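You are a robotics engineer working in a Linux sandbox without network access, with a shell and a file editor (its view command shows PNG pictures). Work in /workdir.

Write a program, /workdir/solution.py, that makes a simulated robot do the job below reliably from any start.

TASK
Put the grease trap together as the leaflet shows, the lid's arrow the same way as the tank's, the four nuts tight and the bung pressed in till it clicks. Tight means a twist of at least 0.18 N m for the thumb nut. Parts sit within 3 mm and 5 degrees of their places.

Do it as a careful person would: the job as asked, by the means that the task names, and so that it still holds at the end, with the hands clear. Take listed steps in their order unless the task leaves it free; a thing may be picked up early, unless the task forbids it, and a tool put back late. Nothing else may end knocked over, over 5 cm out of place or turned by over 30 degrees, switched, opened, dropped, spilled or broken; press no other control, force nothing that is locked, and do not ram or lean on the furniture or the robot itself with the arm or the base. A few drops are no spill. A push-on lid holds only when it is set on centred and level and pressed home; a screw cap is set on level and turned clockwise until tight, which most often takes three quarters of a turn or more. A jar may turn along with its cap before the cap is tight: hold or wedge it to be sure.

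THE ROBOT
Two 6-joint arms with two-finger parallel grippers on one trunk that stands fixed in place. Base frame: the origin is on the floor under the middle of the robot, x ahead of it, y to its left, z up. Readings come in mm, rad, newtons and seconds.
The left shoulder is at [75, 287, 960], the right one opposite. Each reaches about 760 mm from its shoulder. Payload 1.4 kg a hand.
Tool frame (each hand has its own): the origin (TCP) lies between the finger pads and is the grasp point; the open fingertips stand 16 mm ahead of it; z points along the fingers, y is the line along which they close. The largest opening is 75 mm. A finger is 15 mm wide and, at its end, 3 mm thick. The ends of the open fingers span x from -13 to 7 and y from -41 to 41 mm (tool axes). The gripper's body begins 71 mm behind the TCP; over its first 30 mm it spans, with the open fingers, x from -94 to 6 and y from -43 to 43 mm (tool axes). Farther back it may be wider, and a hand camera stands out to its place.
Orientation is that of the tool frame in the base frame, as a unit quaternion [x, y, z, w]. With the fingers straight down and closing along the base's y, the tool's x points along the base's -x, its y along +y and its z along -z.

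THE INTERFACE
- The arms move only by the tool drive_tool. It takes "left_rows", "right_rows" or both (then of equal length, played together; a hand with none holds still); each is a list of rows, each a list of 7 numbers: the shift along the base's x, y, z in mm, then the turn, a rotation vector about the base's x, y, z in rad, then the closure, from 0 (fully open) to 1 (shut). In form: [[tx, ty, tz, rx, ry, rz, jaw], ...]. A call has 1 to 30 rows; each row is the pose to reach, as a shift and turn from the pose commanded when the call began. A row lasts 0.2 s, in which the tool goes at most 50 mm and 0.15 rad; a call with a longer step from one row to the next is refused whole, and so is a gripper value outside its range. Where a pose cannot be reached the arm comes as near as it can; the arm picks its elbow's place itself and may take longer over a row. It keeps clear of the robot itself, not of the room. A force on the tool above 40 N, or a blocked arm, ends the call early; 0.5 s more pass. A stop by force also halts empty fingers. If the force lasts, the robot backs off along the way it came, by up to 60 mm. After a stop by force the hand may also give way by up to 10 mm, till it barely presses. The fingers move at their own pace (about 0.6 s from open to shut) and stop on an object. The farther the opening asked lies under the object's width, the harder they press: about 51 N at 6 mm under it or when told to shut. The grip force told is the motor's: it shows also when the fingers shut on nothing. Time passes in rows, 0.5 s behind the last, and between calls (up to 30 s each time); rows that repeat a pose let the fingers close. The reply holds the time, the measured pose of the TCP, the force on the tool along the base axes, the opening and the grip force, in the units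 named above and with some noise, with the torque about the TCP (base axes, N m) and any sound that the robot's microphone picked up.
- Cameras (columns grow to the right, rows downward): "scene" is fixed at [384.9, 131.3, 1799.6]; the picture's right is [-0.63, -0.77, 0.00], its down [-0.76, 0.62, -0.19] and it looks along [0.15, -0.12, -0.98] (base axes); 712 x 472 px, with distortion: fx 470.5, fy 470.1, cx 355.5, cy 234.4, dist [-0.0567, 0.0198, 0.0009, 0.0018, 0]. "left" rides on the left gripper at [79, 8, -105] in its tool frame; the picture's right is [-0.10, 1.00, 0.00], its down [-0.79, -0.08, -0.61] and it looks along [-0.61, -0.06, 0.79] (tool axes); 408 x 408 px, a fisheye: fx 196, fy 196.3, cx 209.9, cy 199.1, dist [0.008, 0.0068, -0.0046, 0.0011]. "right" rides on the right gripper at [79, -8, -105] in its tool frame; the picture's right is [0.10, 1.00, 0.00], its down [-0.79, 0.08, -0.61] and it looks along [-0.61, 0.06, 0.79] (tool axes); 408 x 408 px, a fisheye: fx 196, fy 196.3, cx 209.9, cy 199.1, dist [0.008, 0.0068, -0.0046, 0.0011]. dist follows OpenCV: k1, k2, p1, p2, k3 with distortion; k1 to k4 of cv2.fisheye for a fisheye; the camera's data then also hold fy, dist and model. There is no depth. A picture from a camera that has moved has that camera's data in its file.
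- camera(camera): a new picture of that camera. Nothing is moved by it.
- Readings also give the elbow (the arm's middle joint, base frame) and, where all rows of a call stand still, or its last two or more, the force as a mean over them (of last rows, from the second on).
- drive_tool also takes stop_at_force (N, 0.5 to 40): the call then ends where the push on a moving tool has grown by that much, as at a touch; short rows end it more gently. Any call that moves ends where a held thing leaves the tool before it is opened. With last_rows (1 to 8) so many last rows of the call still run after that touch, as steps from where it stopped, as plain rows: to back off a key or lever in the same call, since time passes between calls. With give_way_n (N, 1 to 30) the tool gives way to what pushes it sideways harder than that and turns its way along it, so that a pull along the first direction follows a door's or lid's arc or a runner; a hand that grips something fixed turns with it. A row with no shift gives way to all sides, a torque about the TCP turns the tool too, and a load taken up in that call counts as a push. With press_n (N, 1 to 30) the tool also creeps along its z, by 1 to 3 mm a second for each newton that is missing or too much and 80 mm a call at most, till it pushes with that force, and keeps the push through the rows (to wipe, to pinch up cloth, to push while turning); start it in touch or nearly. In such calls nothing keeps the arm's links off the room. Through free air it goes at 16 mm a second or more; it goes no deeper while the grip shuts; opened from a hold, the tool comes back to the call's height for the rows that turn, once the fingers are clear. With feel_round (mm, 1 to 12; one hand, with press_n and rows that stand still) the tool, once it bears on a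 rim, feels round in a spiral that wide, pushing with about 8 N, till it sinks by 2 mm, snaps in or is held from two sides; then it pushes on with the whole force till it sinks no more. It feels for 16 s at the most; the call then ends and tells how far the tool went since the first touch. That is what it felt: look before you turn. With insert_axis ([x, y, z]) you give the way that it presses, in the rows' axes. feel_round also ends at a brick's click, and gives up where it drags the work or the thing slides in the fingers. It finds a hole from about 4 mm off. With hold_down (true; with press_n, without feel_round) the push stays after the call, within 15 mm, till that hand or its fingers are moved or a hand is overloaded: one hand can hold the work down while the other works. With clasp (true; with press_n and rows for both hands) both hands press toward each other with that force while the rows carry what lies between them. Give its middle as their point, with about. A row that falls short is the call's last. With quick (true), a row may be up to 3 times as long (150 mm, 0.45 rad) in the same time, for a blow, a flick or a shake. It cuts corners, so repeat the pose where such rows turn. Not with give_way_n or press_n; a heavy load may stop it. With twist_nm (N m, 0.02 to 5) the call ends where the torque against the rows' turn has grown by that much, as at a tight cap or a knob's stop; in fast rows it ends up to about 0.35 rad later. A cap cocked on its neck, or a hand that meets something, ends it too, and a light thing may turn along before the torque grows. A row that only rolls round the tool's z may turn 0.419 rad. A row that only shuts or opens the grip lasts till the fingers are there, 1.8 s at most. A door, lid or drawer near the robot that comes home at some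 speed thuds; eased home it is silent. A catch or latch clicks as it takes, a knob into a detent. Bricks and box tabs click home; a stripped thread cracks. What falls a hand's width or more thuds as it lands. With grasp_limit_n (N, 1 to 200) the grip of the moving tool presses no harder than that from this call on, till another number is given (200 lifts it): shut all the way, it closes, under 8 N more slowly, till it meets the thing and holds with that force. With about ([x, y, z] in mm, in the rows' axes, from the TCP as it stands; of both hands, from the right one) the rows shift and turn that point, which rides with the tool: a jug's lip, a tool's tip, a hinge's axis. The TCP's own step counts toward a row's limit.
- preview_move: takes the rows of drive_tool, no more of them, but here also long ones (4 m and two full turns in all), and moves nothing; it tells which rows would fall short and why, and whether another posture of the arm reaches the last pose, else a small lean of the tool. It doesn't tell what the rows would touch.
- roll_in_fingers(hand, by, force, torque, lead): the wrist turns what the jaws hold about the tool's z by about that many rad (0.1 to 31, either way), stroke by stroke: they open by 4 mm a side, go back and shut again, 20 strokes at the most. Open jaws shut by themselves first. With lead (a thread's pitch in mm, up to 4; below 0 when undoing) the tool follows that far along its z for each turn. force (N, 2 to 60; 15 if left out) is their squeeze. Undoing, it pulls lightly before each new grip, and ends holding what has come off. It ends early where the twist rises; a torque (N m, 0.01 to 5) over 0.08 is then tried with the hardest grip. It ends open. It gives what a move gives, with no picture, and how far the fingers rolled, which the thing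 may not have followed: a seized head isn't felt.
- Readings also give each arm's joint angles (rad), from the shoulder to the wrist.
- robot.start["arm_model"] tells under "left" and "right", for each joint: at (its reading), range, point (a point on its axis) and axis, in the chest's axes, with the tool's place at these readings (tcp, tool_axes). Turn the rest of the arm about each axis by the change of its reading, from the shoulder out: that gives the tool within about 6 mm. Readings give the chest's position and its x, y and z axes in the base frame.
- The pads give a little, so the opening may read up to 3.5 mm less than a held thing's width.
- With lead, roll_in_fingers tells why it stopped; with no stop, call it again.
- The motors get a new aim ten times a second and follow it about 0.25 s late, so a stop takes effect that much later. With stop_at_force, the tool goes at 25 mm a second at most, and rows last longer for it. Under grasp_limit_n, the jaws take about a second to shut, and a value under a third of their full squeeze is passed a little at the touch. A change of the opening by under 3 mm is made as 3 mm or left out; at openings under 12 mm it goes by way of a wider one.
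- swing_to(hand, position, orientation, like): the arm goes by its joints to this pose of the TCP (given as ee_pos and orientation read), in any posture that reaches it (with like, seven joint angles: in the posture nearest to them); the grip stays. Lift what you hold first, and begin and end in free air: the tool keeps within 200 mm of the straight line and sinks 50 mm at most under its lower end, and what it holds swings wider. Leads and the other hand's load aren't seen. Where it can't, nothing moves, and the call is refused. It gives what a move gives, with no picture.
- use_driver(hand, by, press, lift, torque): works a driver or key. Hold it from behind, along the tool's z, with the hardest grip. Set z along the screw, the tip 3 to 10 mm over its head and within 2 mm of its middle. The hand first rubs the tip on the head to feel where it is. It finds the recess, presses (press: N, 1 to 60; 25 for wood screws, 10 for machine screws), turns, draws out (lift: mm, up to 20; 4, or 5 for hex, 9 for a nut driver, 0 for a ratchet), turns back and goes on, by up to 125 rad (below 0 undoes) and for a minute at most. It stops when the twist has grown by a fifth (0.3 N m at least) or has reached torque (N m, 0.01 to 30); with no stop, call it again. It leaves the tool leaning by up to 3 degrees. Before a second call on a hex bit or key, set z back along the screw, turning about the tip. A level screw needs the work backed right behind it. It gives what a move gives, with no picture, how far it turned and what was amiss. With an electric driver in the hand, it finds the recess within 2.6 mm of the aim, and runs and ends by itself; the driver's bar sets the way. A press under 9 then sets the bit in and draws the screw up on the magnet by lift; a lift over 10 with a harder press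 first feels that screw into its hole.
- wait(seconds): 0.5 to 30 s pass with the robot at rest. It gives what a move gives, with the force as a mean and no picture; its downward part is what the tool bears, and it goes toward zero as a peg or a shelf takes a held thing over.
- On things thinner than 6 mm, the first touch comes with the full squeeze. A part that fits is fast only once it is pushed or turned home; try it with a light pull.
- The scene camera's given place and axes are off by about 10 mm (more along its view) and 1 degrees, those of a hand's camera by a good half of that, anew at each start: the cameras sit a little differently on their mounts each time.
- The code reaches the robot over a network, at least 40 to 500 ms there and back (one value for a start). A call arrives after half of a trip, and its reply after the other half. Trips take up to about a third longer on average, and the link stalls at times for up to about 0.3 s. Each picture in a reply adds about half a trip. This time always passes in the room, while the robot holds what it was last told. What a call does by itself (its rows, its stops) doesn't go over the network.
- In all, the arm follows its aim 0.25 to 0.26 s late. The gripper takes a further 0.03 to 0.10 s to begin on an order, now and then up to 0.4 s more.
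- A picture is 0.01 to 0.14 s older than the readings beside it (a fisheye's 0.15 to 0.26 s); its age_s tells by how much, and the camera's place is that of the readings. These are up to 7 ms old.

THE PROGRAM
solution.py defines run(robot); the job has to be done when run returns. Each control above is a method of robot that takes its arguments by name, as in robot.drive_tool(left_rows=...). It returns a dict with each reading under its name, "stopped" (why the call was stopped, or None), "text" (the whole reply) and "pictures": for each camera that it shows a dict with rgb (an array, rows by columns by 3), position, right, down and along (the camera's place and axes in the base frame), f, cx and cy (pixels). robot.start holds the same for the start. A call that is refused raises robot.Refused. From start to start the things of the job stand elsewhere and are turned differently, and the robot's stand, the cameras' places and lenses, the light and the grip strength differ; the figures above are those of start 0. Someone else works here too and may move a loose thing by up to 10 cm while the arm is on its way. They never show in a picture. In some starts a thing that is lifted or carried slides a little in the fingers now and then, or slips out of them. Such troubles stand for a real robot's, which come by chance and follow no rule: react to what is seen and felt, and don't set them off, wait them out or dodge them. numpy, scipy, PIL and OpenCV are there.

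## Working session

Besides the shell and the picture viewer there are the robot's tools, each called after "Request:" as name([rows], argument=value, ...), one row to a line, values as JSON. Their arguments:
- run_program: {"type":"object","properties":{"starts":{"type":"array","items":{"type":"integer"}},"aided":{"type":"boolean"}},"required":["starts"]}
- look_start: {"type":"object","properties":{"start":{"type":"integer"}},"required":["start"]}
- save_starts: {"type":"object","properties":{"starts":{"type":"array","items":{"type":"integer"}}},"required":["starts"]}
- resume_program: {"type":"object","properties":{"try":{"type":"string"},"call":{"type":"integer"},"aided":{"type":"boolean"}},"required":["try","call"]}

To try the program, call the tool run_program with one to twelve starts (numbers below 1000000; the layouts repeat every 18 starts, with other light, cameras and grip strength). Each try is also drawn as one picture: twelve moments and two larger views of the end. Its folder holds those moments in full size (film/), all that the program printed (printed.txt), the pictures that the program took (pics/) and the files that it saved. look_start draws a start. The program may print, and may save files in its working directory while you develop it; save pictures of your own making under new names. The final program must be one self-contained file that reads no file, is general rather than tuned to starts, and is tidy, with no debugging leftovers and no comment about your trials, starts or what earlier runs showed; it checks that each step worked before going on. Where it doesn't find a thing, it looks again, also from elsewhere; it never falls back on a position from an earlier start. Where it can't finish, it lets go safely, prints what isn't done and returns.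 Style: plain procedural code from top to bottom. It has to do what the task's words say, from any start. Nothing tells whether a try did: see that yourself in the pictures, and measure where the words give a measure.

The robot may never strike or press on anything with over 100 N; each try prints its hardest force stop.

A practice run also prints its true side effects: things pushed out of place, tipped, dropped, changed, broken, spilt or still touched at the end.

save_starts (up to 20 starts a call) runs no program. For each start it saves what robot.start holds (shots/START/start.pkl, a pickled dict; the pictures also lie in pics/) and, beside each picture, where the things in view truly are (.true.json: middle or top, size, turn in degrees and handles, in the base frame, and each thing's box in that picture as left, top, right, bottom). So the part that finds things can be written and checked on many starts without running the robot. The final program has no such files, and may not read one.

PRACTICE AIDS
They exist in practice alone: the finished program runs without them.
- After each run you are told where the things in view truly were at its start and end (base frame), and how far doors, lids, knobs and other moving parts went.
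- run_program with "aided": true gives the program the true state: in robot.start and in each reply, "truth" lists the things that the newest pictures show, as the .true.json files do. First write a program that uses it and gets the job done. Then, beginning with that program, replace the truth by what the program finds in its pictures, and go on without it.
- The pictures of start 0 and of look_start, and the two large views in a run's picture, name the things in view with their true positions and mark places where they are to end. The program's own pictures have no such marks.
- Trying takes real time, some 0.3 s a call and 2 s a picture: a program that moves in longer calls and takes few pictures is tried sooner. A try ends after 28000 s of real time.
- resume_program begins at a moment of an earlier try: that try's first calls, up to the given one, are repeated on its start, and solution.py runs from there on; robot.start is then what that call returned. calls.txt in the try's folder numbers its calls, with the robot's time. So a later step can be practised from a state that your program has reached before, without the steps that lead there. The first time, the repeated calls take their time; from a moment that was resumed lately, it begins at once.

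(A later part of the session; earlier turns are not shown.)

View /workdir/runs/103_start280/film.png

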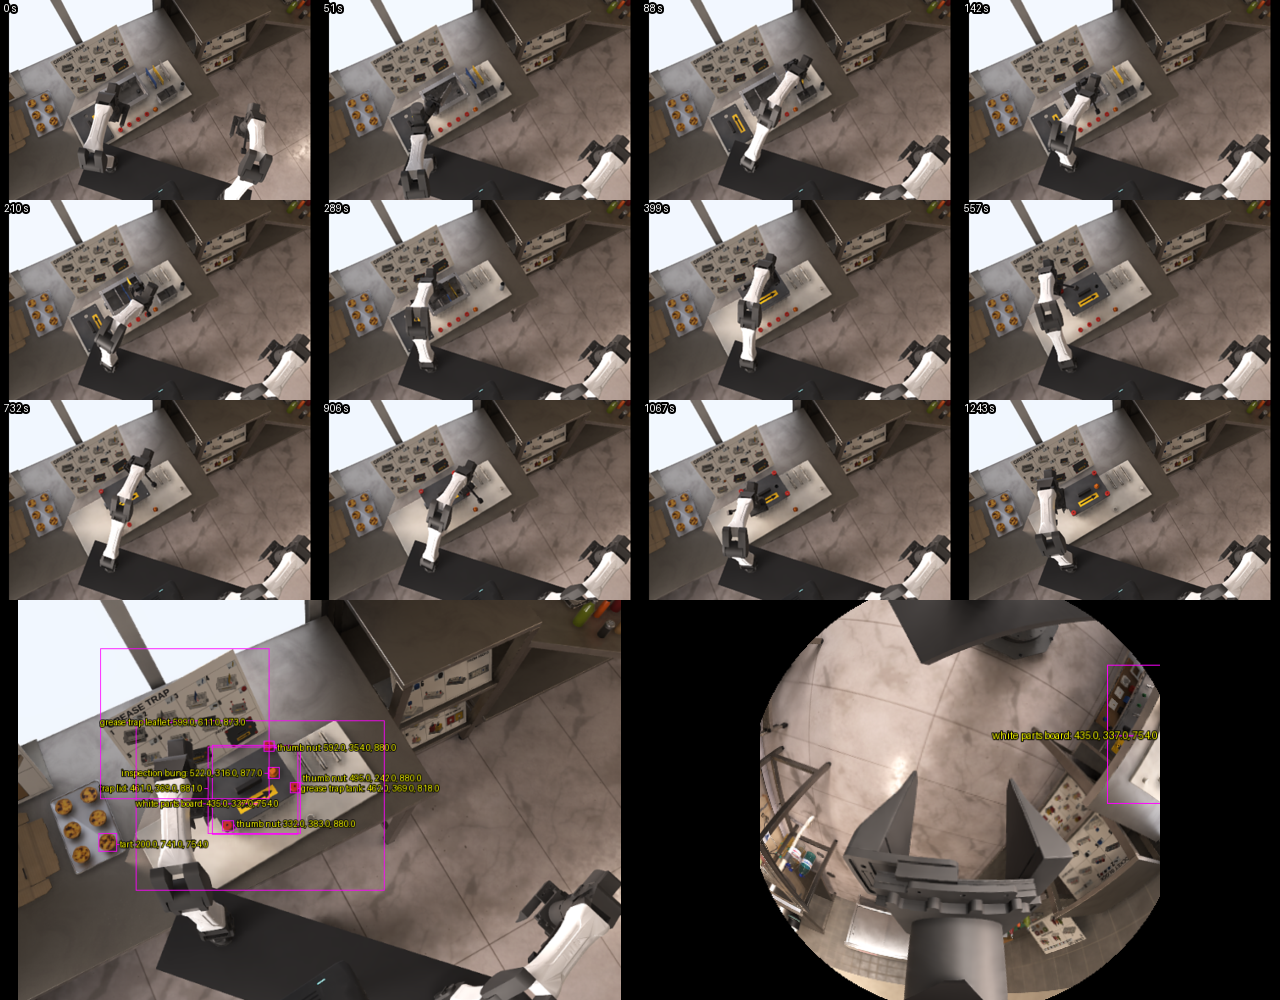

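View /workdir/runs/103_start287/film.png

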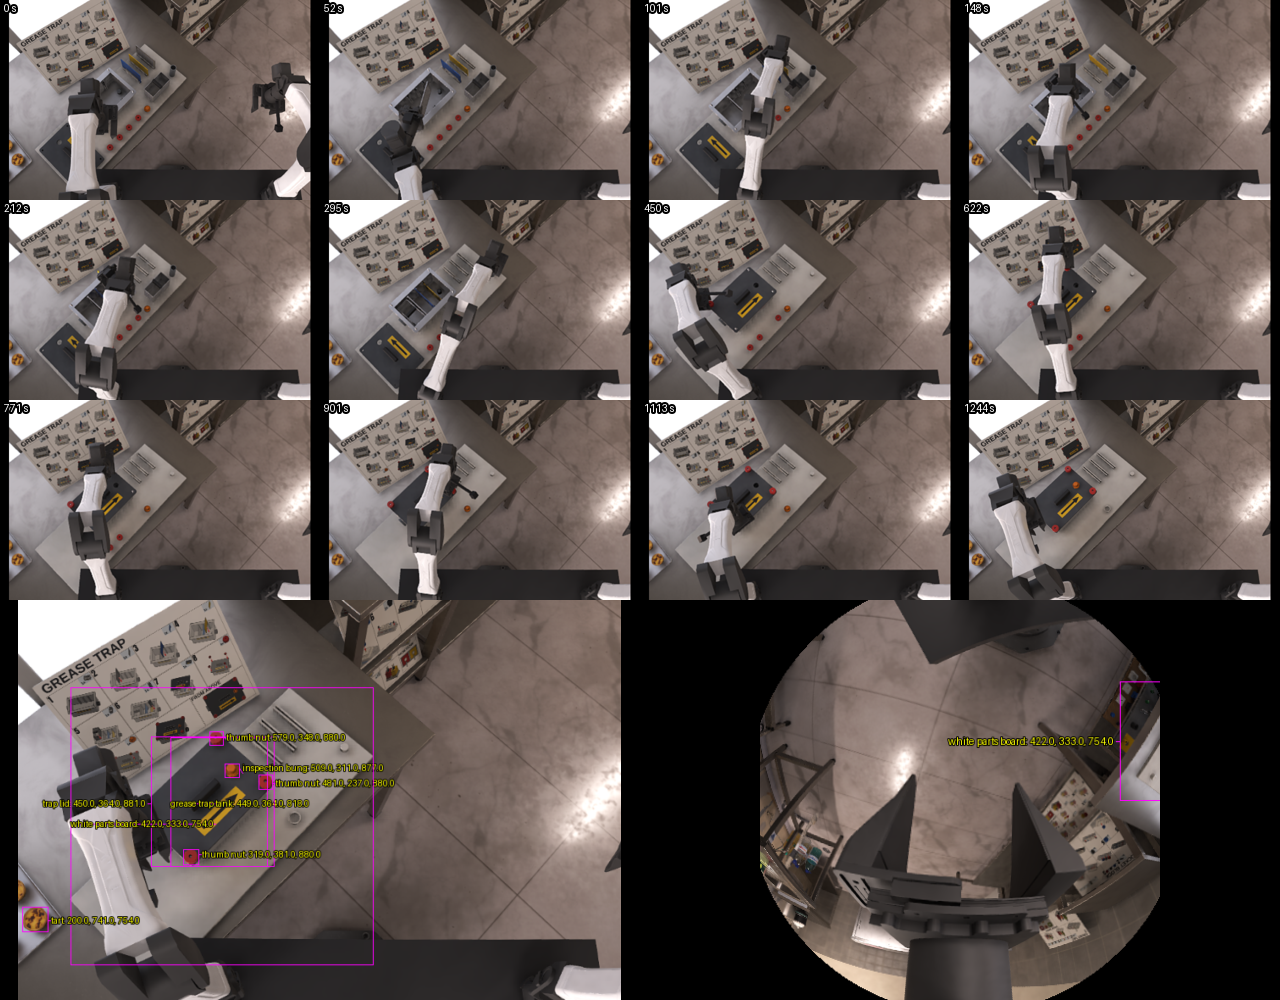

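```bash
cd /workdir && sed -n '/^def fit_bung/,$p' solution.py | head -150; python3 s78.py 103; for s in 280 286 287; do tail -3 runs/103_start$s/calls.txt; done
```

```text
def fit_bung(name):
    """Sets the bung on its hole and presses it in; if it does not give, tries again a little aside."""
    goal = GOAL[name]
    styles = [(grip_above(13, tilt * DEG), .15 * tilt) for tilt in range(0, 41, 5)]
    hand = take(name, styles, goal, 30)
    carry(hand, name, raised(goal, 32))
    for k in range(7):
        place = goal @ pose(rot_z(2.5 * k) @ (2.4 * min(k, 1), 0, 0))
        line_up(hand, name, raised(place, 10), .5, .02)
        guide(hand, name, [raised(place, 5)], 1.5)
        line_up(hand, name, raised(place, 5), .7, .02, load=False)
        if press_home(hand, name, place):
            break
        move(hand, raised(where(hand), 9), 4)
    else:
        raise Trouble("the bung does not click in")
    leave_thing(hand, name, 25)
    put(name, "tank", where("tank") @ goal, (1, 1, 1.5, 1 * DEG, 1 * DEG, 1 * DEG))
    check_seat(hand, name, goal, level=4)


# ---------------------------------------------------------------- the job

def find_kit(picture):
    """Finds the board; if the arms hide it, they make way and the scene camera looks again."""
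    if find_board(picture):
        return
    for hand in HANDS:
        bearing = SIDE[hand] * 1.2
        tool = pose(shoulder(hand) + rot_z(bearing) @ (230, 0, 120), tool_axes(bearing, 0))
        drive(hand, commands_along(hand, line(where(hand), raised(where(hand), 70), 25)))
        drive(hand, commands_along(hand, arc(hand, where(hand), tool, 25)))
        if find_board(snapshot("scene")):
            return
    raise Trouble("the parts board is not to be seen")


def attempt(what, step, argument):
    """Does a step; after trouble it makes things safe and begins the step again."""
    for setbacks in range(8):
        S.setbacks = setbacks
        try:
            step(argument)
            return True
        except Trouble as trouble:
            print(f"{what}: {trouble}")
        try:
            recover()
        except Trouble as trouble:
            print(f"{what}: {trouble}")
    return False


def finish(hand):
    """Sets down whatever is still held and takes the hand away."""
    if held_by(hand):
        set_back(hand, held_by(hand))
    park(hand)


def run(robot):
    steps = [("finding the kit", find_kit, begin(robot)), ("bringing the tank within reach", draw_near, 0),
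             *[(name, fit_plate, name) for name in SLOT_X],
             ("strainer", fit_strainer, "strainer"), ("centring the strainer", centre_strainer, "strainer"),
             ("pipe", fit_pipe, "pipe"), ("lid", fit_lid, "lid"),
             ("far left nut", fit_nut, 0), ("sliding the tank's left end back", push_back, 0),
             ("far right nut", fit_nut, 1), ("sliding the tank's right end back", push_back, 1),
             ("near right nut", fit_nut, 2), ("near left nut", fit_nut, 3), ("bung", fit_bung, "bung")]
    while steps and attempt(*steps[0]):
        steps.pop(0)
    if S.working:
        attempt("clearing the hands", finish, S.working)
    print("Not done: " + ", ".join(step[0] for step in steps) if steps else "The grease trap is put together.")
runs/103_start277 236 13184 [419.7 432.2 915.2] last blue 236
runs/103_start278 298 15680 [470.1 448.1 910. ] last blue 298
runs/103_start279 331 1619 [444.8 -77.  883.9] last blue 331
runs/103_start280 308 10386 [435.7 408.  909.6] last blue 330
runs/103_start281 262 1776 [ 377.    59.2 1050.9] last blue 262
runs/103_start282 281 12083 [456.7 416.1 924.9] last blue 281
runs/103_start283 356 14979 [420.2 413.6 914.7] last blue 356
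runs/103_start284 240 4143 [407.2 333.3 890.2] last blue 240
runs/103_start285 324 12457 [422.1 402.  912.9] last blue 324
runs/103_start286 284 10606 [460.1 432.1 907.5] last blue 284
runs/103_start287 260 15055 [428.6 399.1 910.7] last blue 260
runs/103_start288 317 6620 [455.5 -75.5 911.2] last blue 362
827 1237.3 s drive_tool
828 1237.4 s camera
829 1243.4 s drive_tool
847 1330.2 s drive_tool
848 1330.4 s camera
849 1333.8 s drive_tool
764 1239.9 s drive_tool
765 1240.0 s camera
766 1244.4 s drive_tool
```

```bash
cd /workdir && sed -n '/^def press_home/,/^def fit_bung/p' solution.py; tail -32 runs/103_start286/calls.txt; echo; for s in 280 287; do tail -22 runs/103_start$s/calls.txt | tr '\n' ';'; echo; done
```

```text
def press_home(hand, name, place):
    """Presses the bung down harder and harder while it sinks; tells whether it has clicked."""
    guide(hand, name, [raised(place, 1)], .6)
    heights = []
    for force in (1, 5, 9, *range(12, 29, 2)):
        spot = where(name)[:3, 3]
        drive(hand, pressing(hand, [tool_for(name, raised(place, 1))] * 2, spare_wrist(hand, -force * UP, spot), spot))
        if "snap" in S.reply.get("heard", ""):
            return True
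        watch(hand, load=False)
        heights.append(off(name, place)[1])
        if force > 13 and heights[0] - heights[-1] < 1:
            break
    return False


def fit_bung(name):
818 1305.1 s drive_tool
819 1305.9 s drive_tool
820 1306.0 s camera
821 1307.2 s drive_tool
822 1308.0 s drive_tool
823 1308.9 s drive_tool
824 1309.7 s drive_tool
825 1309.8 s camera
826 1311.0 s drive_tool
827 1311.9 s drive_tool
828 1312.7 s drive_tool
829 1313.5 s drive_tool
830 1315.0 s drive_tool
831 1315.1 s camera
832 1316.2 s drive_tool
833 1316.3 s camera
834 1319.1 s drive_tool
835 1320.2 s drive_tool
836 1320.3 s camera
837 1321.5 s drive_tool
838 1321.6 s camera
839 1323.0 s drive_tool
840 1323.1 s camera
841 1324.3 s drive_tool
842 1324.4 s camera
843 1325.7 s drive_tool
844 1325.8 s camera
845 1327.0 s drive_tool
846 1328.6 s drive_tool
847 1330.2 s drive_tool
848 1330.4 s camera
849 1333.8 s drive_tool

808 1222.8 s drive_tool;809 1222.9 s camera;810 1223.8 s drive_tool;811 1223.9 s camera;812 1226.2 s drive_tool;813 1227.2 s drive_tool;814 1227.2 s camera;815 1228.4 s drive_tool;816 1228.5 s camera;817 1229.6 s drive_tool;818 1229.7 s camera;819 1230.8 s drive_tool;820 1230.8 s camera;821 1232.0 s drive_tool;822 1232.1 s camera;823 1233.2 s drive_tool;824 1233.2 s camera;825 1234.3 s drive_tool;826 1235.7 s drive_tool;827 1237.3 s drive_tool;828 1237.4 s camera;829 1243.4 s drive_tool;
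745 1223.8 s drive_tool;746 1223.9 s camera;747 1224.9 s drive_tool;748 1225.1 s camera;749 1227.7 s drive_tool;750 1228.7 s drive_tool;751 1228.8 s camera;752 1230.0 s drive_tool;753 1230.2 s camera;754 1231.3 s drive_tool;755 1231.5 s camera;756 1232.6 s drive_tool;757 1232.8 s camera;758 1233.9 s drive_tool;759 1234.1 s camera;760 1235.3 s drive_tool;761 1235.4 s camera;762 1236.6 s drive_tool;763 1238.3 s drive_tool;764 1239.9 s drive_tool;765 1240.0 s camera;766 1244.4 s drive_tool;
```

View /workdir/v/a.png

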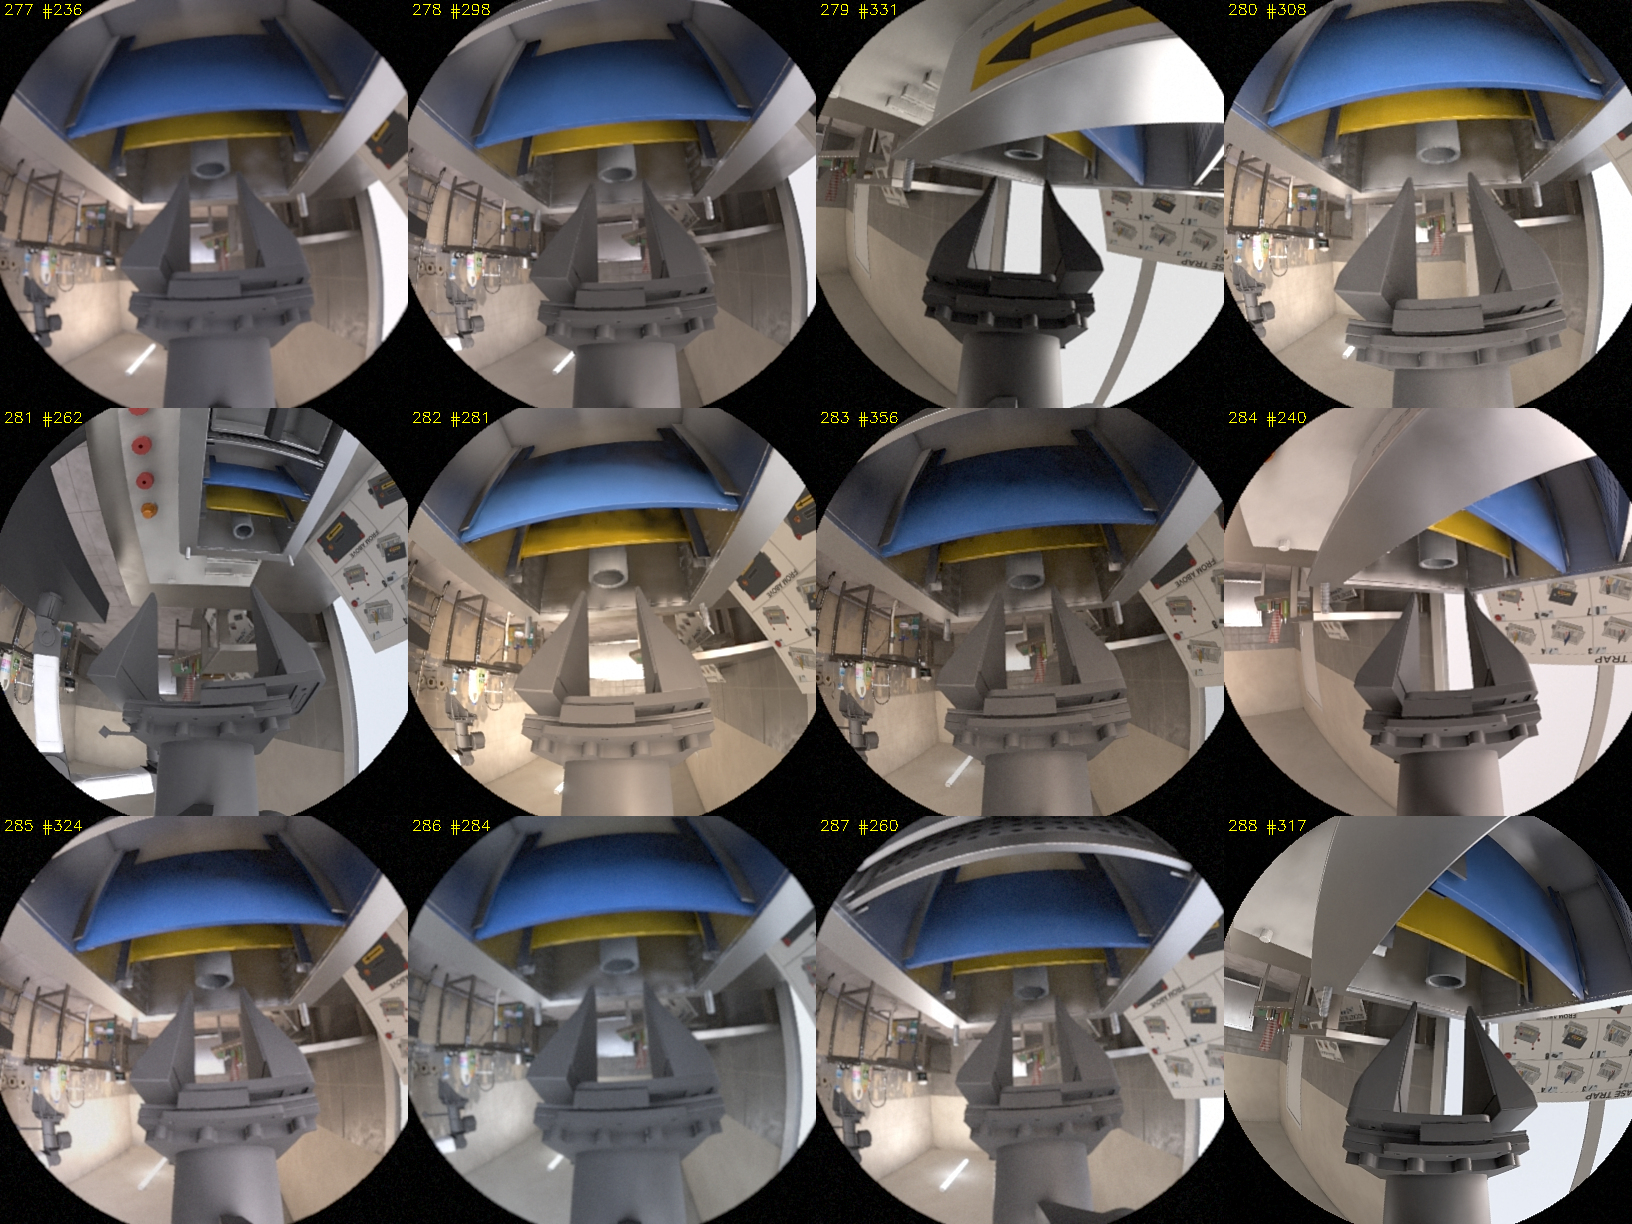

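```bash
cd /workdir && cat > solution.py <<'E'
import numpy as np
GOAL={'screen':(-35,815),'baffle':(10,816),'weir':(55,806),'strainer':(-73,None),'pipe':(84,810)}
def run(robot):
    print('heard:',robot.start.get('heard'))
    L=list(robot.start.get('truth') or [])
    for c in ('scene','left','right'):
        L+=robot.camera(camera=c)['truth']
    T={t['name']:t for t in L}
    k=next(t for n,t in T.items() if 'tank' in n);a=np.radians(k['yaw']);R=np.array([[np.cos(a),np.sin(a)],[-np.sin(a),np.cos(a)]])
    for key,(x,z) in GOAL.items():
        t=next((t for n,t in T.items() if key in n),None)
        if t is None: print(key,'hidden',end='; ');continue
        p=R@(np.array(t['centre'][:2])-k['centre'][:2])-(x,0)
        print('%s off %.1f mm z %.0f yaw %.0f tilt %s'%(key,np.hypot(*p),t['centre'][2],(t['yaw']-k['yaw']+45)%90-45,t.get('tilt')),end='; ')
    print()
    print('on lid:',sorted({(t['name'][-4:],*np.round(R@(np.array(t['centre'][:2])-k['centre'][:2])).tolist(),t['centre'][2],t.get('tilt')) for t in L if ('nut' in t['name'] or 'bung' in t['name']) and t['centre'][2]>860}))
E
```

```text
(no output)
```

Request:
resume_program(try="103_start280", call=828, aided=true)

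```text
start 280: the program ran to its end; ended at 1238 s after 3 calls; force stops 0; side effects: none; picture: runs/104_start280/film.png
truly, at the start (base frame, mm): grease trap tank middle [462.0, 369.0, 818.0], turned -41.0 degrees; perforated screen middle [698.0, 198.0, 797.0], turned -41.0 degrees; arched baffle middle [622.0, 263.0, 798.0], turned -41.0 degrees; low weir middle [660.0, 231.0, 788.0], turned -41.0 degrees; crumb strainer middle [549.0, 140.0, 798.0], turned 49.0 degrees; outlet pipe middle [633.0, 69.0, 792.0], turned -41.0 degrees; trap lid middle [236.0, 508.0, 768.0], turned 49.0 degrees; thumb nut middle [272.0, 339.0, 761.0], turned -41.0 degrees; thumb nut middle [317.0, 300.0, 761.0], turned -41.0 degrees; thumb nut middle [363.0, 261.0, 761.0], turned -41.0 degrees; thumb nut middle [408.0, 222.0, 761.0], turned -41.0 degrees; inspection bung middle [454.0, 182.0, 765.0], turned -41.0 degrees; white parts board middle [435.0, 337.0, 754.0], turned -41.0 degrees
truly, at the end (base frame, mm): grease trap tank middle [462.0, 369.0, 818.0], turned -41.0 degrees; trap lid middle [461.0, 369.0, 881.0], turned -41.0 degrees; thumb nut middle [332.0, 383.0, 880.0], turned -10.0 degrees; thumb nut middle [495.0, 242.0, 880.0], turned 18.0 degrees; thumb nut middle [592.0, 354.0, 880.0], turned -43.0 degrees; thumb nut middle [428.0, 495.0, 880.0], turned -42.0 degrees; inspection bung middle [522.0, 316.0, 877.0], turned -101.0 degrees; white parts board middle [435.0, 337.0, 754.0], turned -41.0 degrees; grease trap leaflet middle [599.0, 611.0, 873.0], turned -38.0 degrees
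heard: None
screen off 1.1 mm z 815 yaw 0 tilt 0; baffle off 0.6 mm z 816 yaw 0 tilt 0; weir off 0.5 mm z 806 yaw 0 tilt 0; strainer off 1.3 mm z 816 yaw 1 tilt 0; pipe off 0.6 mm z 810 yaw -15 tilt 0; 
on lid: [(' nut', -108.0, 73.0, 880.0, 0), (' nut', -107.0, -75.0, 880.0, 0), (' nut', 108.0, -74.0, 880.0, 0), (' nut', 108.0, 74.0, 880.0, 0), ('bung', 80.0, -1.0, 877.0, 0)]
```

Request:
resume_program(try="103_start287", call=765, aided=true)

```text
start 287: the program ran to its end; ended at 1241 s after 3 calls; force stops 0; side effects: none; picture: runs/105_start287/film.png
truly, at the start (base frame, mm): grease trap tank middle [450.0, 365.0, 818.0], turned -42.0 degrees; perforated screen middle [682.0, 190.0, 797.0], turned -42.0 degrees; arched baffle middle [608.0, 256.0, 798.0], turned -42.0 degrees; low weir middle [645.0, 223.0, 788.0], turned -42.0 degrees; crumb strainer middle [533.0, 134.0, 798.0], turned 48.0 degrees; outlet pipe middle [615.0, 61.0, 792.0], turned -42.0 degrees; trap lid middle [226.0, 507.0, 768.0], turned 48.0 degrees; thumb nut middle [259.0, 338.0, 761.0], turned -42.0 degrees; thumb nut middle [303.0, 298.0, 761.0], turned -42.0 degrees; thumb nut middle [348.0, 258.0, 761.0], turned -42.0 degrees; thumb nut middle [393.0, 218.0, 761.0], turned -42.0 degrees; inspection bung middle [438.0, 178.0, 765.0], turned -42.0 degrees; white parts board middle [422.0, 333.0, 754.0], turned -42.0 degrees
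truly, at the end (base frame, mm): grease trap tank middle [449.0, 364.0, 818.0], turned -42.0 degrees; trap lid middle [450.0, 364.0, 881.0], turned -42.0 degrees; thumb nut middle [319.0, 381.0, 880.0], turned 5.0 degrees; thumb nut middle [481.0, 237.0, 880.0], turned -134.0 degrees; thumb nut middle [418.0, 491.0, 880.0], turned 7.0 degrees; thumb nut middle [579.0, 348.0, 880.0], turned -42.0 degrees; inspection bung middle [509.0, 311.0, 877.0], turned 94.0 degrees; white parts board middle [422.0, 333.0, 754.0], turned -42.0 degrees; grease trap leaflet middle [715.0, 499.0, 873.0], turned -52.0 degrees
heard: None
screen off 0.4 mm z 815 yaw 0 tilt 0; baffle off 0.9 mm z 816 yaw 0 tilt 0; weir off 1.4 mm z 806 yaw 0 tilt 0; strainer off 0.9 mm z 816 yaw 2 tilt 0; pipe off 0.6 mm z 810 yaw -15 tilt 0; 
on lid: [(' nut', -108.0, -74.0, 880.0, 0), (' nut', -108.0, 74.0, 880.0, 0), (' nut', 107.0, 75.0, 880.0, 0), (' nut', 109.0, -73.0, 880.0, 0), ('bung', 80.0, 1.0, 877.0, 0)]
```

Request:
resume_program(try="103_start286", call=845, aided=true)

```text
start 286: the program ran to its end; ended at 1328 s after 3 calls; force stops 0; side effects: gt bung is still touched; picture: runs/106_start286/film.png
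truly, at the start (base frame, mm): grease trap tank middle [489.0, 391.0, 818.0], turned -48.0 degrees; perforated screen middle [702.0, 193.0, 797.0], turned -48.0 degrees; arched baffle middle [635.0, 267.0, 798.0], turned -48.0 degrees; low weir middle [668.0, 230.0, 788.0], turned -48.0 degrees; crumb strainer middle [547.0, 154.0, 798.0], turned 42.0 degrees; outlet pipe middle [621.0, 72.0, 792.0], turned -48.0 degrees; trap lid middle [281.0, 556.0, 768.0], turned 42.0 degrees; thumb nut middle [296.0, 385.0, 761.0], turned -48.0 degrees; thumb nut middle [336.0, 340.0, 761.0], turned -48.0 degrees; thumb nut middle [377.0, 296.0, 761.0], turned -48.0 degrees; thumb nut middle [417.0, 252.0, 761.0], turned -48.0 degrees; inspection bung middle [458.0, 207.0, 765.0], turned -48.0 degrees; white parts board middle [458.0, 363.0, 754.0], turned -48.0 degrees; grease trap leaflet middle [620.0, 603.0, 873.0], turned -43.0 degrees; tart middle [200.0, 741.0, 754.0], turned -168.0 degrees
truly, at the end (base frame, mm): grease trap tank middle [488.0, 391.0, 818.0], turned -48.0 degrees; trap lid middle [489.0, 392.0, 881.0], turned -48.0 degrees; thumb nut middle [506.0, 262.0, 880.0], turned -44.0 degrees; thumb nut middle [471.0, 521.0, 880.0], turned -14.0 degrees; inspection bung middle [542.0, 333.0, 878.0], turned -26.0 degrees; white parts board middle [458.0, 363.0, 754.0], turned -48.0 degrees; grease trap leaflet middle [620.0, 603.0, 873.0], turned -43.0 degrees
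heard: snap
screen off 0.6 mm z 815 yaw 0 tilt 0; baffle off 1.4 mm z 816 yaw 0 tilt 0; weir off 0.2 mm z 806 yaw 0 tilt 0; strainer off 1.1 mm z 816 yaw 0 tilt 0; pipe off 0.9 mm z 810 yaw -30 tilt 0; 
on lid: [(' nut', -108.0, -74.0, 880.0, 0), (' nut', -108.0, 74.0, 880.0, 0), (' nut', 108.0, -73.0, 880.0, 0), (' nut', 108.0, 75.0, 880.0, 0), ('bung', 79.0, 1.0, 878.0, 4)]
```

Request:
resume_program(try="103_start283", call=362, aided=true)

```text
start 283: the program ran to its end; ended at 533 s after 3 calls; force stops 0; side effects: none; picture: runs/107_start283/film.png
truly, at the start (base frame, mm): grease trap tank middle [452.0, 374.0, 818.0], turned -43.0 degrees; perforated screen middle [681.0, 195.0, 797.0], turned -43.0 degrees; arched baffle middle [608.0, 263.0, 798.0], turned -43.0 degrees; low weir middle [644.0, 229.0, 788.0], turned -43.0 degrees; crumb strainer middle [531.0, 142.0, 798.0], turned 47.0 degrees; outlet pipe middle [612.0, 68.0, 792.0], turned -43.0 degrees; trap lid middle [230.0, 520.0, 768.0], turned 47.0 degrees; thumb nut middle [260.0, 350.0, 761.0], turned -43.0 degrees; thumb nut middle [304.0, 310.0, 761.0], turned -43.0 degrees; thumb nut middle [348.0, 269.0, 761.0], turned -43.0 degrees; thumb nut middle [393.0, 228.0, 761.0], turned -43.0 degrees; inspection bung middle [437.0, 188.0, 765.0], turned -43.0 degrees; white parts board middle [423.0, 343.0, 754.0], turned -43.0 degrees
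truly, at the end (base frame, mm): grease trap tank middle [452.0, 374.0, 818.0], turned -43.0 degrees; outlet pipe middle [513.0, 317.0, 810.0], turned -59.0 degrees; trap lid middle [451.0, 373.0, 881.0], turned -43.0 degrees; thumb nut middle [304.0, 310.0, 761.0], turned -43.0 degrees; thumb nut middle [348.0, 269.0, 761.0], turned -43.0 degrees; thumb nut middle [392.0, 228.0, 761.0], turned -43.0 degrees; inspection bung middle [437.0, 188.0, 765.0], turned -43.0 degrees; white parts board middle [423.0, 343.0, 754.0], turned -43.0 degrees; grease trap leaflet middle [712.0, 547.0, 873.0], turned -55.0 degrees
heard: None
screen off 1.7 mm z 815 yaw 0 tilt 0; baffle off 0.4 mm z 816 yaw 0 tilt 0; weir off 0.5 mm z 806 yaw 0 tilt 0; strainer off 1.8 mm z 816 yaw 1 tilt 0; pipe off 0.5 mm z 810 yaw -16 tilt 0; 
on lid: []
```

```bash
cd /workdir && ls runs/088_start260; grep -i -E "bung" runs/088_start260/dev.txt | grep -v "  see " | tail -12 | cut -c1-220; echo; for d in runs/0[5-8]*; do [ -f $d/dev.txt ] && grep -i -E "truth.*bung|bung.*truth" $d/dev.txt | tail -1 | sed "s|^|$(basename $d) |" | sed 's/  */ /g' | cut -c1-170; done | tail -90
```

```text
calls.txt
ck_0.pkl
ck_108.pkl
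ck_110.pkl
ck_136.pkl
ck_146.pkl
ck_150.pkl
ck_16.pkl
ck_175.pkl
ck_187.pkl
ck_189.pkl
ck_19.pkl
ck_199.pkl
ck_211.pkl
ck_216.pkl
ck_239.pkl
ck_250.pkl
ck_254.pkl
ck_277.pkl
ck_287.pkl
ck_291.pkl
ck_305.pkl
ck_390.pkl
ck_400.pkl
ck_404.pkl
ck_418.pkl
ck_53.pkl
ck_597.pkl
ck_608.pkl
ck_612.pkl
ck_62.pkl
ck_64.pkl
ck_640.pkl
ck_729.pkl
ck_741.pkl
ck_745.pkl
ck_760.pkl
ck_842.pkl
ck_852.pkl
ck_856.pkl
ck_888.pkl
ck_889.pkl
ck_98.pkl
dev.txt
film
film.png
log.pkl
pics
printed.txt
solution.py
[861]   truth bung [ 80.4  -2.2 124.5] yaw 45.00 tilt 1 | belief [ 80.5  -0.1 124. ] yaw 0.1 tilt 0.1
[863]   truth bung [ 79.1  -3.7 118.5] yaw 45.00 tilt 1 | belief [ 79.6  -1.1 118.4] yaw 0.0 tilt 0.2
[865]   truth bung [ 80.9  -0.  119.5] yaw 45.00 tilt 1 | belief [ 81.3   1.9 119.5] yaw -0.1 tilt 0.6
[869]   truth bung [ 79.6  -1.6 119.5] yaw 45.00 tilt 1 | belief [ 80.2   0.4 119.5] yaw 0.1 tilt 0.3
[872]   truth bung [ 80.3  -0.8 117.5] yaw 45.00 tilt 1 | belief [ 80.9   1.8 117.3] yaw 0.1 tilt 0.6
[874]   truth bung [ 80.3  -0.8 117.5] yaw 45.00 tilt 1 | belief [ 80.9   1.8 117. ] yaw -0.0 tilt 0.6
[876]   truth bung [ 80.3  -0.8 116.5] yaw 45.00 tilt 1 | belief [ 80.9   1.8 116.5] yaw 0.0 tilt 0.6
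[878]   truth bung [ 80.3  -0.8 115.5] yaw 45.00 tilt 1 | belief [ 80.9   1.9 115. ] yaw 0.1 tilt 0.5
[880]   truth bung [ 80.3  -0.8 115.5] yaw 45.00 tilt 1 | belief [ 80.9   1.9 114.9] yaw 0.1 tilt 0.5
[882]   truth bung [ 80.3  -0.8 115.5] yaw 45.00 tilt 1 | belief [ 81.1   1.8 114.5] yaw 0.1 tilt 0.4
[888]   truth bung [ 80.3  -0.8 112.5] yaw 45.00 tilt 0 | belief [ 79.3  -1.3 114.6] yaw 0.1 tilt 1.8
[888] == done bung t=1462 real=1373

058_start152 [899] truth bung [ 80.2 0.6 112.5] yaw 45.00 tilt 0 | belief [ 80.4 -0.6 114.5] yaw -0.2 tilt 0.8
058_start153 [966] truth bung [ 80. 1.2 112.5] yaw 0.00 tilt 1 | belief [ 81.3 -1.2 113.8] yaw -0.1 tilt 1.0
058_start154 [794] truth bung [ 80.2 0.8 112.5] yaw -74.00 tilt 0 | belief [ 79.9 0.9 116.2] yaw -0.1 tilt 0.9
058_start155 [797] truth bung [ 81.2 0.8 112.5] yaw 15.00 tilt 0 | belief [ 81.2 1. 115.7] yaw -0.1 tilt 1.3
059_start156 [788] truth bung [ 78.9 -0.9 112.5] yaw -30.00 tilt 1 | belief [ 78.7 -0.2 115.1] yaw 0.0 tilt 0.7
059_start157 [855] truth bung [ 80.7 0. 112.5] yaw 121.00 tilt 0 | belief [ 80.6 -1. 114.5] yaw -0.0 tilt 0.8
059_start158 [798] truth bung [ 79.4 1. 112.5] yaw 30.00 tilt 0 | belief [ 79.3 -0.6 113.7] yaw -0.1 tilt 1.0
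059_start159 [749] truth bung [ 80.6 -0. 112.5] yaw 120.00 tilt 0 | belief [ 80.3 0.1 114. ] yaw -0.2 tilt 1.3
059_start160 [971] truth bung [ 78.6 0.6 112.5] yaw 30.00 tilt 1 | belief [ 79.3 -0.6 114.1] yaw -0.2 tilt 1.0
059_start161 [773] truth bung [ 81.5 0.7 112.5] yaw 30.00 tilt 0 | belief [ 79.5 -0.2 114.8] yaw -0.0 tilt 1.4
059_start162 [1017] truth bung [ 81. 0.8 112.5] yaw 0.00 tilt 0 | belief [ 80.8 -0.1 113.7] yaw -0.1 tilt 0.8
059_start167 [1069] truth bung [ 81. 1.6 112.5] yaw 1.00 tilt 0 | belief [ 80.9 0.2 113.2] yaw -0.3 tilt 0.6
059_start168 [1109] truth bung [ 80.2 1. 112.5] yaw -1.00 tilt 0 | belief [ 81.1 -0.3 113.6] yaw -0.1 tilt 0.4
059_start171 [972] truth bung [ 81.1 0.2 112.5] yaw 15.00 tilt 0 | belief [ 80.3 0.2 113.2] yaw 0.0 tilt 1.4
059_start173 [982] truth bung [ 81.1 -0.2 112.5] yaw 16.00 tilt 0 | belief [ 80.9 0. 116. ] yaw -0.0 tilt 1.1
059_start176 [880] truth bung [ 80. 0.2 112.5] yaw 30.00 tilt 0 | belief [ 79.1 -1.6 112.8] yaw -0.0 tilt 1.3
060_start178 [882] truth bung [ 80. 0.7 112.5] yaw 30.00 tilt 0 | belief [ 79.7 -0.3 113.8] yaw -0.0 tilt 0.3
060_start179 [741] truth bung [ 80.1 0.8 112.5] yaw 31.00 tilt 0 | belief [ 79.2 -0.2 113.9] yaw -0.0 tilt 1.3
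060_start180 [863] truth bung [ 81.1 0.2 112.5] yaw 2.00 tilt 0 | belief [ 79.8 0.9 113.1] yaw 0.0 tilt 1.5
060_start181 [773] truth bung [ 80.6 1.4 112.5] yaw -59.00 tilt 0 | belief [ 79.2 0.7 115.8] yaw -0.0 tilt 1.0
060_start182 [742] truth bung [ 80.7 -1.4 112.5] yaw 30.00 tilt 0 | belief [ 79. 0.1 114.4] yaw -0.0 tilt 1.1
060_start185 [1067] truth bung [ 81. 0.8 112.5] yaw 0.00 tilt 0 | belief [ 80.2 -1.1 113.6] yaw 0.0 tilt 0.8
060_start186 [1047] truth bung [ 81.2 1.1 112.5] yaw 15.00 tilt 0 | belief [ 80.8 -0.8 113.8] yaw 0.0 tilt 1.1
060_start188 [864] truth bung [ 80.3 -0.8 112.5] yaw 46.00 tilt 0 | belief [ 80. -0.3 113.8] yaw -0.0 tilt 0.9
060_start191 [784] truth bung [ 81.1 -0.2 112.5] yaw 15.00 tilt 0 | belief [ 80.7 0.6 115.2] yaw -0.1 tilt 1.0
060_start194 [751] truth bung [ 80. 0.2 112.5] yaw 30.00 tilt 0 | belief [ 79.4 -0.4 113.9] yaw -0.1 tilt 1.6
074_start195 [822] truth bung [ 78.5 0.7 112.5] yaw 105.00 tilt 1 | belief [ 80. -0.9 115.7] yaw 0.0 tilt 0.9
074_start196 [841] truth bung [ 79.3 -0.1 112.5] yaw 30.00 tilt 0 | belief [ 79.6 -0.1 114. ] yaw -0.1 tilt 0.5
074_start197 [818] truth bung [ 80. -0.7 112.5] yaw 135.00 tilt 0 | belief [ 79.9 -0.6 114.7] yaw -0.1 tilt 0.7
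074_start198 [932] truth bung [ 80. 0.4 112.5] yaw 1.00 tilt 0 | belief [ 80.5 -1.8 113.9] yaw -0.0 tilt 1.6
074_start199 [882] truth bung [ 80.6 1.4 112.5] yaw -44.00 tilt 0 | belief [ 79.3 0.6 115.4] yaw 0.0 tilt 0.8
074_start200 [909] truth bung [ 80.2 0.8 112.5] yaw 30.00 tilt 0 | belief [ 79.4 -0.6 113.9] yaw 0.0 tilt 1.3
074_start201 [779] truth bung [ 79.5 1.2 112.5] yaw 30.00 tilt 0 | belief [ 78.9 -0.4 114.8] yaw -0.0 tilt 1.4
074_start203 [991] truth bung [ 81.1 0.2 112.5] yaw 0.00 tilt 0 | belief [ 80.8 -1. 113.3] yaw 0.0 tilt 1.4
074_start204 [1007] truth bung [ 81.2 0.7 112.5] yaw 15.00 tilt 0 | belief [ 80. 0.7 113.6] yaw -0.0 tilt 1.4
074_start205 [810] truth bung [ 80.7 1.4 112.5] yaw 127.00 tilt 0 | belief [ 80.3 -0.7 114.7] yaw -0.0 tilt 0.4
077_start202 [786] truth bung [ 79.9 0.7 112.5] yaw 124.00 tilt 0 | belief [ 80.1 -0.9 115. ] yaw -0.0 tilt 0.9
078_start206 [814] truth bung [ 79.5 -0.1 112.5] yaw 45.00 tilt 0 | belief [ 80.3 -0. 113.6] yaw -0.0 tilt 0.3
078_start207 [1219] truth bung [ 80.2 1. 112.5] yaw -2.00 tilt 0 | belief [ 81.3 -0.9 113.6] yaw 0.0 tilt 1.4
078_start208 [798] truth bung [ 79.5 1.5 112.5] yaw -60.00 tilt 0 | belief [ 78.9 0.9 115.8] yaw 0.0 tilt 0.8
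078_start209 [790] truth bung [ 81.2 0.8 112.5] yaw 15.00 tilt 0 | belief [ 81.1 0.7 115.8] yaw 0.0 tilt 1.3
078_start210 [823] truth bung [ 80.2 0.6 112.5] yaw -44.00 tilt 0 | belief [ 79. 0.2 115. ] yaw 0.1 tilt 0.8
078_start211 [857] truth bung [ 81.4 0.7 112.5] yaw 120.00 tilt 0 | belief [ 79.6 -0.3 114.5] yaw 0.1 tilt 1.0
078_start212 [885] truth bung [ 80. 0.2 112.5] yaw 30.00 tilt 0 | belief [ 79.7 0. 113.6] yaw -0.1 tilt 0.1
078_start213 [801] truth bung [ 80.6 -1.4 112.5] yaw 120.00 tilt 0 | belief [ 79.7 -0.4 114.9] yaw -0.0 tilt 0.7
078_start214 [748] truth bung [ 80.7 -0. 112.5] yaw 30.00 tilt 0 | belief [ 79.1 -0.3 114. ] yaw -0.1 tilt 1.1
078_start215 [730] truth bung [ 80. -0.7 112.5] yaw 136.00 tilt 0 | belief [ 79.7 -0.4 114.6] yaw -0.0 tilt 0.8
078_start216 [921] truth bung [ 81. 1.2 112.5] yaw 0.00 tilt 0 | belief [ 80.2 -0.8 113.8] yaw 0.3 tilt 1.3
078_start217 [755] truth bung [ 79.9 0.7 112.5] yaw -45.00 tilt 0 | belief [ 79.2 1. 115. ] yaw -0.0 tilt 0.8
080_start219 [780] truth bung [ 80.9 1.4 112.5] yaw 30.00 tilt 0 | belief [ 79. -0.4 114.4] yaw 0.0 tilt 1.2
080_start230 [806] truth bung [ 80.2 1.6 112.5] yaw 30.00 tilt 0 | belief [ 78.8 -0.1 114.3] yaw 0.0 tilt 1.0
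080_start231 [853] truth bung [ 80.6 -0. 112.5] yaw 120.00 tilt 0 | belief [ 79.9 -0.4 114.6] yaw -0.0 tilt 0.8
080_start232 [780] truth bung [ 79.2 1.3 112.5] yaw 31.00 tilt 0 | belief [ 79.9 -0.2 114. ] yaw -0.0 tilt 0.6
080_start233 [779] truth bung [ 81.5 0.7 112.5] yaw 135.00 tilt 1 | belief [ 80.3 -0.3 115. ] yaw 0.0 tilt 0.5
080_start234 [1026] truth bung [ 80.1 1.6 112.5] yaw 1.00 tilt 0 | belief [ 80.4 -1.1 113.5] yaw 0.1 tilt 1.4
080_start235 [792] truth bung [ 79.2 -0. 112.5] yaw -58.00 tilt 0 | belief [ 79.3 0.5 115.2] yaw -0.1 tilt 0.8
080_start236 [761] truth bung [ 80.1 -0.6 112.5] yaw 30.00 tilt 0 | belief [ 79.1 -0.2 114.2] yaw -0.0 tilt 1.4
080_start237 [763] truth bung [ 80.9 1.4 112.5] yaw 30.00 tilt 0 | belief [ 79.3 -0.7 114. ] yaw 0.1 tilt 1.3
080_start238 [843] truth bung [ 79.2 -0. 112.5] yaw 120.00 tilt 0 | belief [ 79.6 -0.2 114.5] yaw 0.1 tilt 0.8
080_start239 [1006] truth bung [ 81. 1.2 112.5] yaw 0.00 tilt 0 | belief [ 80.5 -1. 113.5] yaw 0.0 tilt 0.7
080_start240 [1264] truth bung [ 81.1 1.7 115.5] yaw 19.00 tilt 0 | belief [ 80. 0.9 115.5] yaw -0.2 tilt 0.3
081_start240 [1037] truth bung [ 81.1 1.7 112.5] yaw 16.00 tilt 0 | belief [ 80.6 0.4 113.7] yaw -0.0 tilt 0.7
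082_start240 [1395] truth bung [ 77.4 -31.7 118.5] yaw 17.00 tilt 1 | belief [ 75. -30.8 118.7] yaw -0.1 tilt 0.1
083_start240 [1011] truth bung [ 80.1 1.6 112.5] yaw 15.00 tilt 0 | belief [ 80.9 -0.5 113.4] yaw 0.0 tilt 0.6
084_start240 [1077] truth bung [ 80. -26.5 118.5] yaw 16.00 tilt 2 | belief [ 77.4 -26.3 116.4] yaw -0.3 tilt 0.7
086_start219 [199] truth bung [ 80.3 0.6 112.5] yaw 31.00 tilt 0 | belief [ 79.2 -0.8 114.8] yaw -0.0 tilt 1.3
087_start241 [755] truth bung [ 79.9 -0.7 112.5] yaw -29.00 tilt 0 | belief [ 78.7 0.3 115.2] yaw 0.0 tilt 1.1
087_start242 [961] truth bung [ 80.2 0.6 112.5] yaw 44.00 tilt 0 | belief [ 79.5 -0.2 114. ] yaw -0.0 tilt 1.4
087_start243 [1067] truth bung [ 81. 1.4 112.5] yaw -15.00 tilt 0 | belief [ 80.8 -1.5 113.6] yaw 0.1 tilt 1.5
087_start244 [784] truth bung [ 79.3 -1.3 112.5] yaw -60.00 tilt 1 | belief [ 79.5 0.5 114.7] yaw 0.1 tilt 0.9
087_start245 [734] truth bung [ 81.2 0.8 112.5] yaw 15.00 tilt 0 | belief [ 81.1 0.5 115.6] yaw 0.0 tilt 1.0
087_start246 [762] truth bung [ 80.2 0.6 112.5] yaw -30.00 tilt 1 | belief [ 78.7 0.6 115.2] yaw 0.0 tilt 0.6
087_start247 [1014] truth bung [ 80.7 1.4 112.5] yaw 106.00 tilt 1 | belief [ 79.9 -0.7 115.1] yaw -0.0 tilt 1.0
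087_start248 [982] truth bung [ 80.8 0.8 112.5] yaw 32.00 tilt 1 | belief [ 80. -0.1 113.6] yaw 0.0 tilt 0.7
087_start249 [930] truth bung [ 79.2 -0. 112.5] yaw 121.00 tilt 1 | belief [ 80.1 -0.9 115.8] yaw 0.0 tilt 0.6
087_start250 [736] truth bung [ 80. 0.7 112.5] yaw 30.00 tilt 0 | belief [ 79.9 0.2 113.6] yaw 0.1 tilt 0.3
087_start251 [793] truth bung [ 80.7 0. 112.5] yaw 31.00 tilt 0 | belief [ 79.3 -0.7 114.5] yaw -0.0 tilt 1.3
087_start252 [1111] truth bung [ 81. 0.4 112.5] yaw 0.00 tilt 1 | belief [ 80.4 -1.1 113.7] yaw -0.0 tilt 1.1
088_start253 [976] truth bung [ 80.6 -0. 112.5] yaw -45.00 tilt 0 | belief [ 78.5 0.4 114.6] yaw 0.0 tilt 1.2
088_start254 [772] truth bung [ 80.1 0.8 112.5] yaw 31.00 tilt 0 | belief [ 79.1 0.2 114.3] yaw 0.1 tilt 1.3
088_start255 [852] truth bung [ 80.3 0.6 112.5] yaw 30.00 tilt 0 | belief [ 78.9 0.4 114.4] yaw 0.1 tilt 0.3
088_start256 [791] truth bung [ 80.6 1.4 112.5] yaw 120.00 tilt 0 | belief [ 80.3 -0.7 114.7] yaw -0.0 tilt 0.5
088_start257 [1051] truth bung [ 80.4 1. 112.5] yaw 0.00 tilt 0 | belief [ 80.4 -1.1 113.4] yaw 0.1 tilt 1.4
088_start258 [987] truth bung [ 80.7 1.7 112.5] yaw 0.00 tilt 0 | belief [ 80.3 0.6 113.5] yaw 0.1 tilt 1.1
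088_start259 [788] truth bung [ 80.7 0. 112.5] yaw 120.00 tilt 0 | belief [ 80.1 -0.8 115.1] yaw -0.0 tilt 1.0
088_start260 [888] truth bung [ 80.3 -0.8 112.5] yaw 45.00 tilt 0 | belief [ 79.3 -1.3 114.6] yaw 0.1 tilt 1.8
088_start261 [1065] truth bung [ 80.2 0.6 112.5] yaw 15.00 tilt 0 | belief [ 80.7 -0.8 113.7] yaw 0.0 tilt 1.2
088_start262 [803] truth bung [ 80.1 -0.6 112.5] yaw -59.00 tilt 1 | belief [ 79.3 0.8 114.4] yaw -0.0 tilt 0.5
088_start263 [770] truth bung [ 81.1 -0.2 112.5] yaw 15.00 tilt 0 | belief [ 80.7 0.4 114.9] yaw 0.1 tilt 0.8
088_start264 [812] truth bung [ 80.2 0.6 112.5] yaw -30.00 tilt 0 | belief [ 79.4 0.8 114.8] yaw -0.0 tilt 1.0
```

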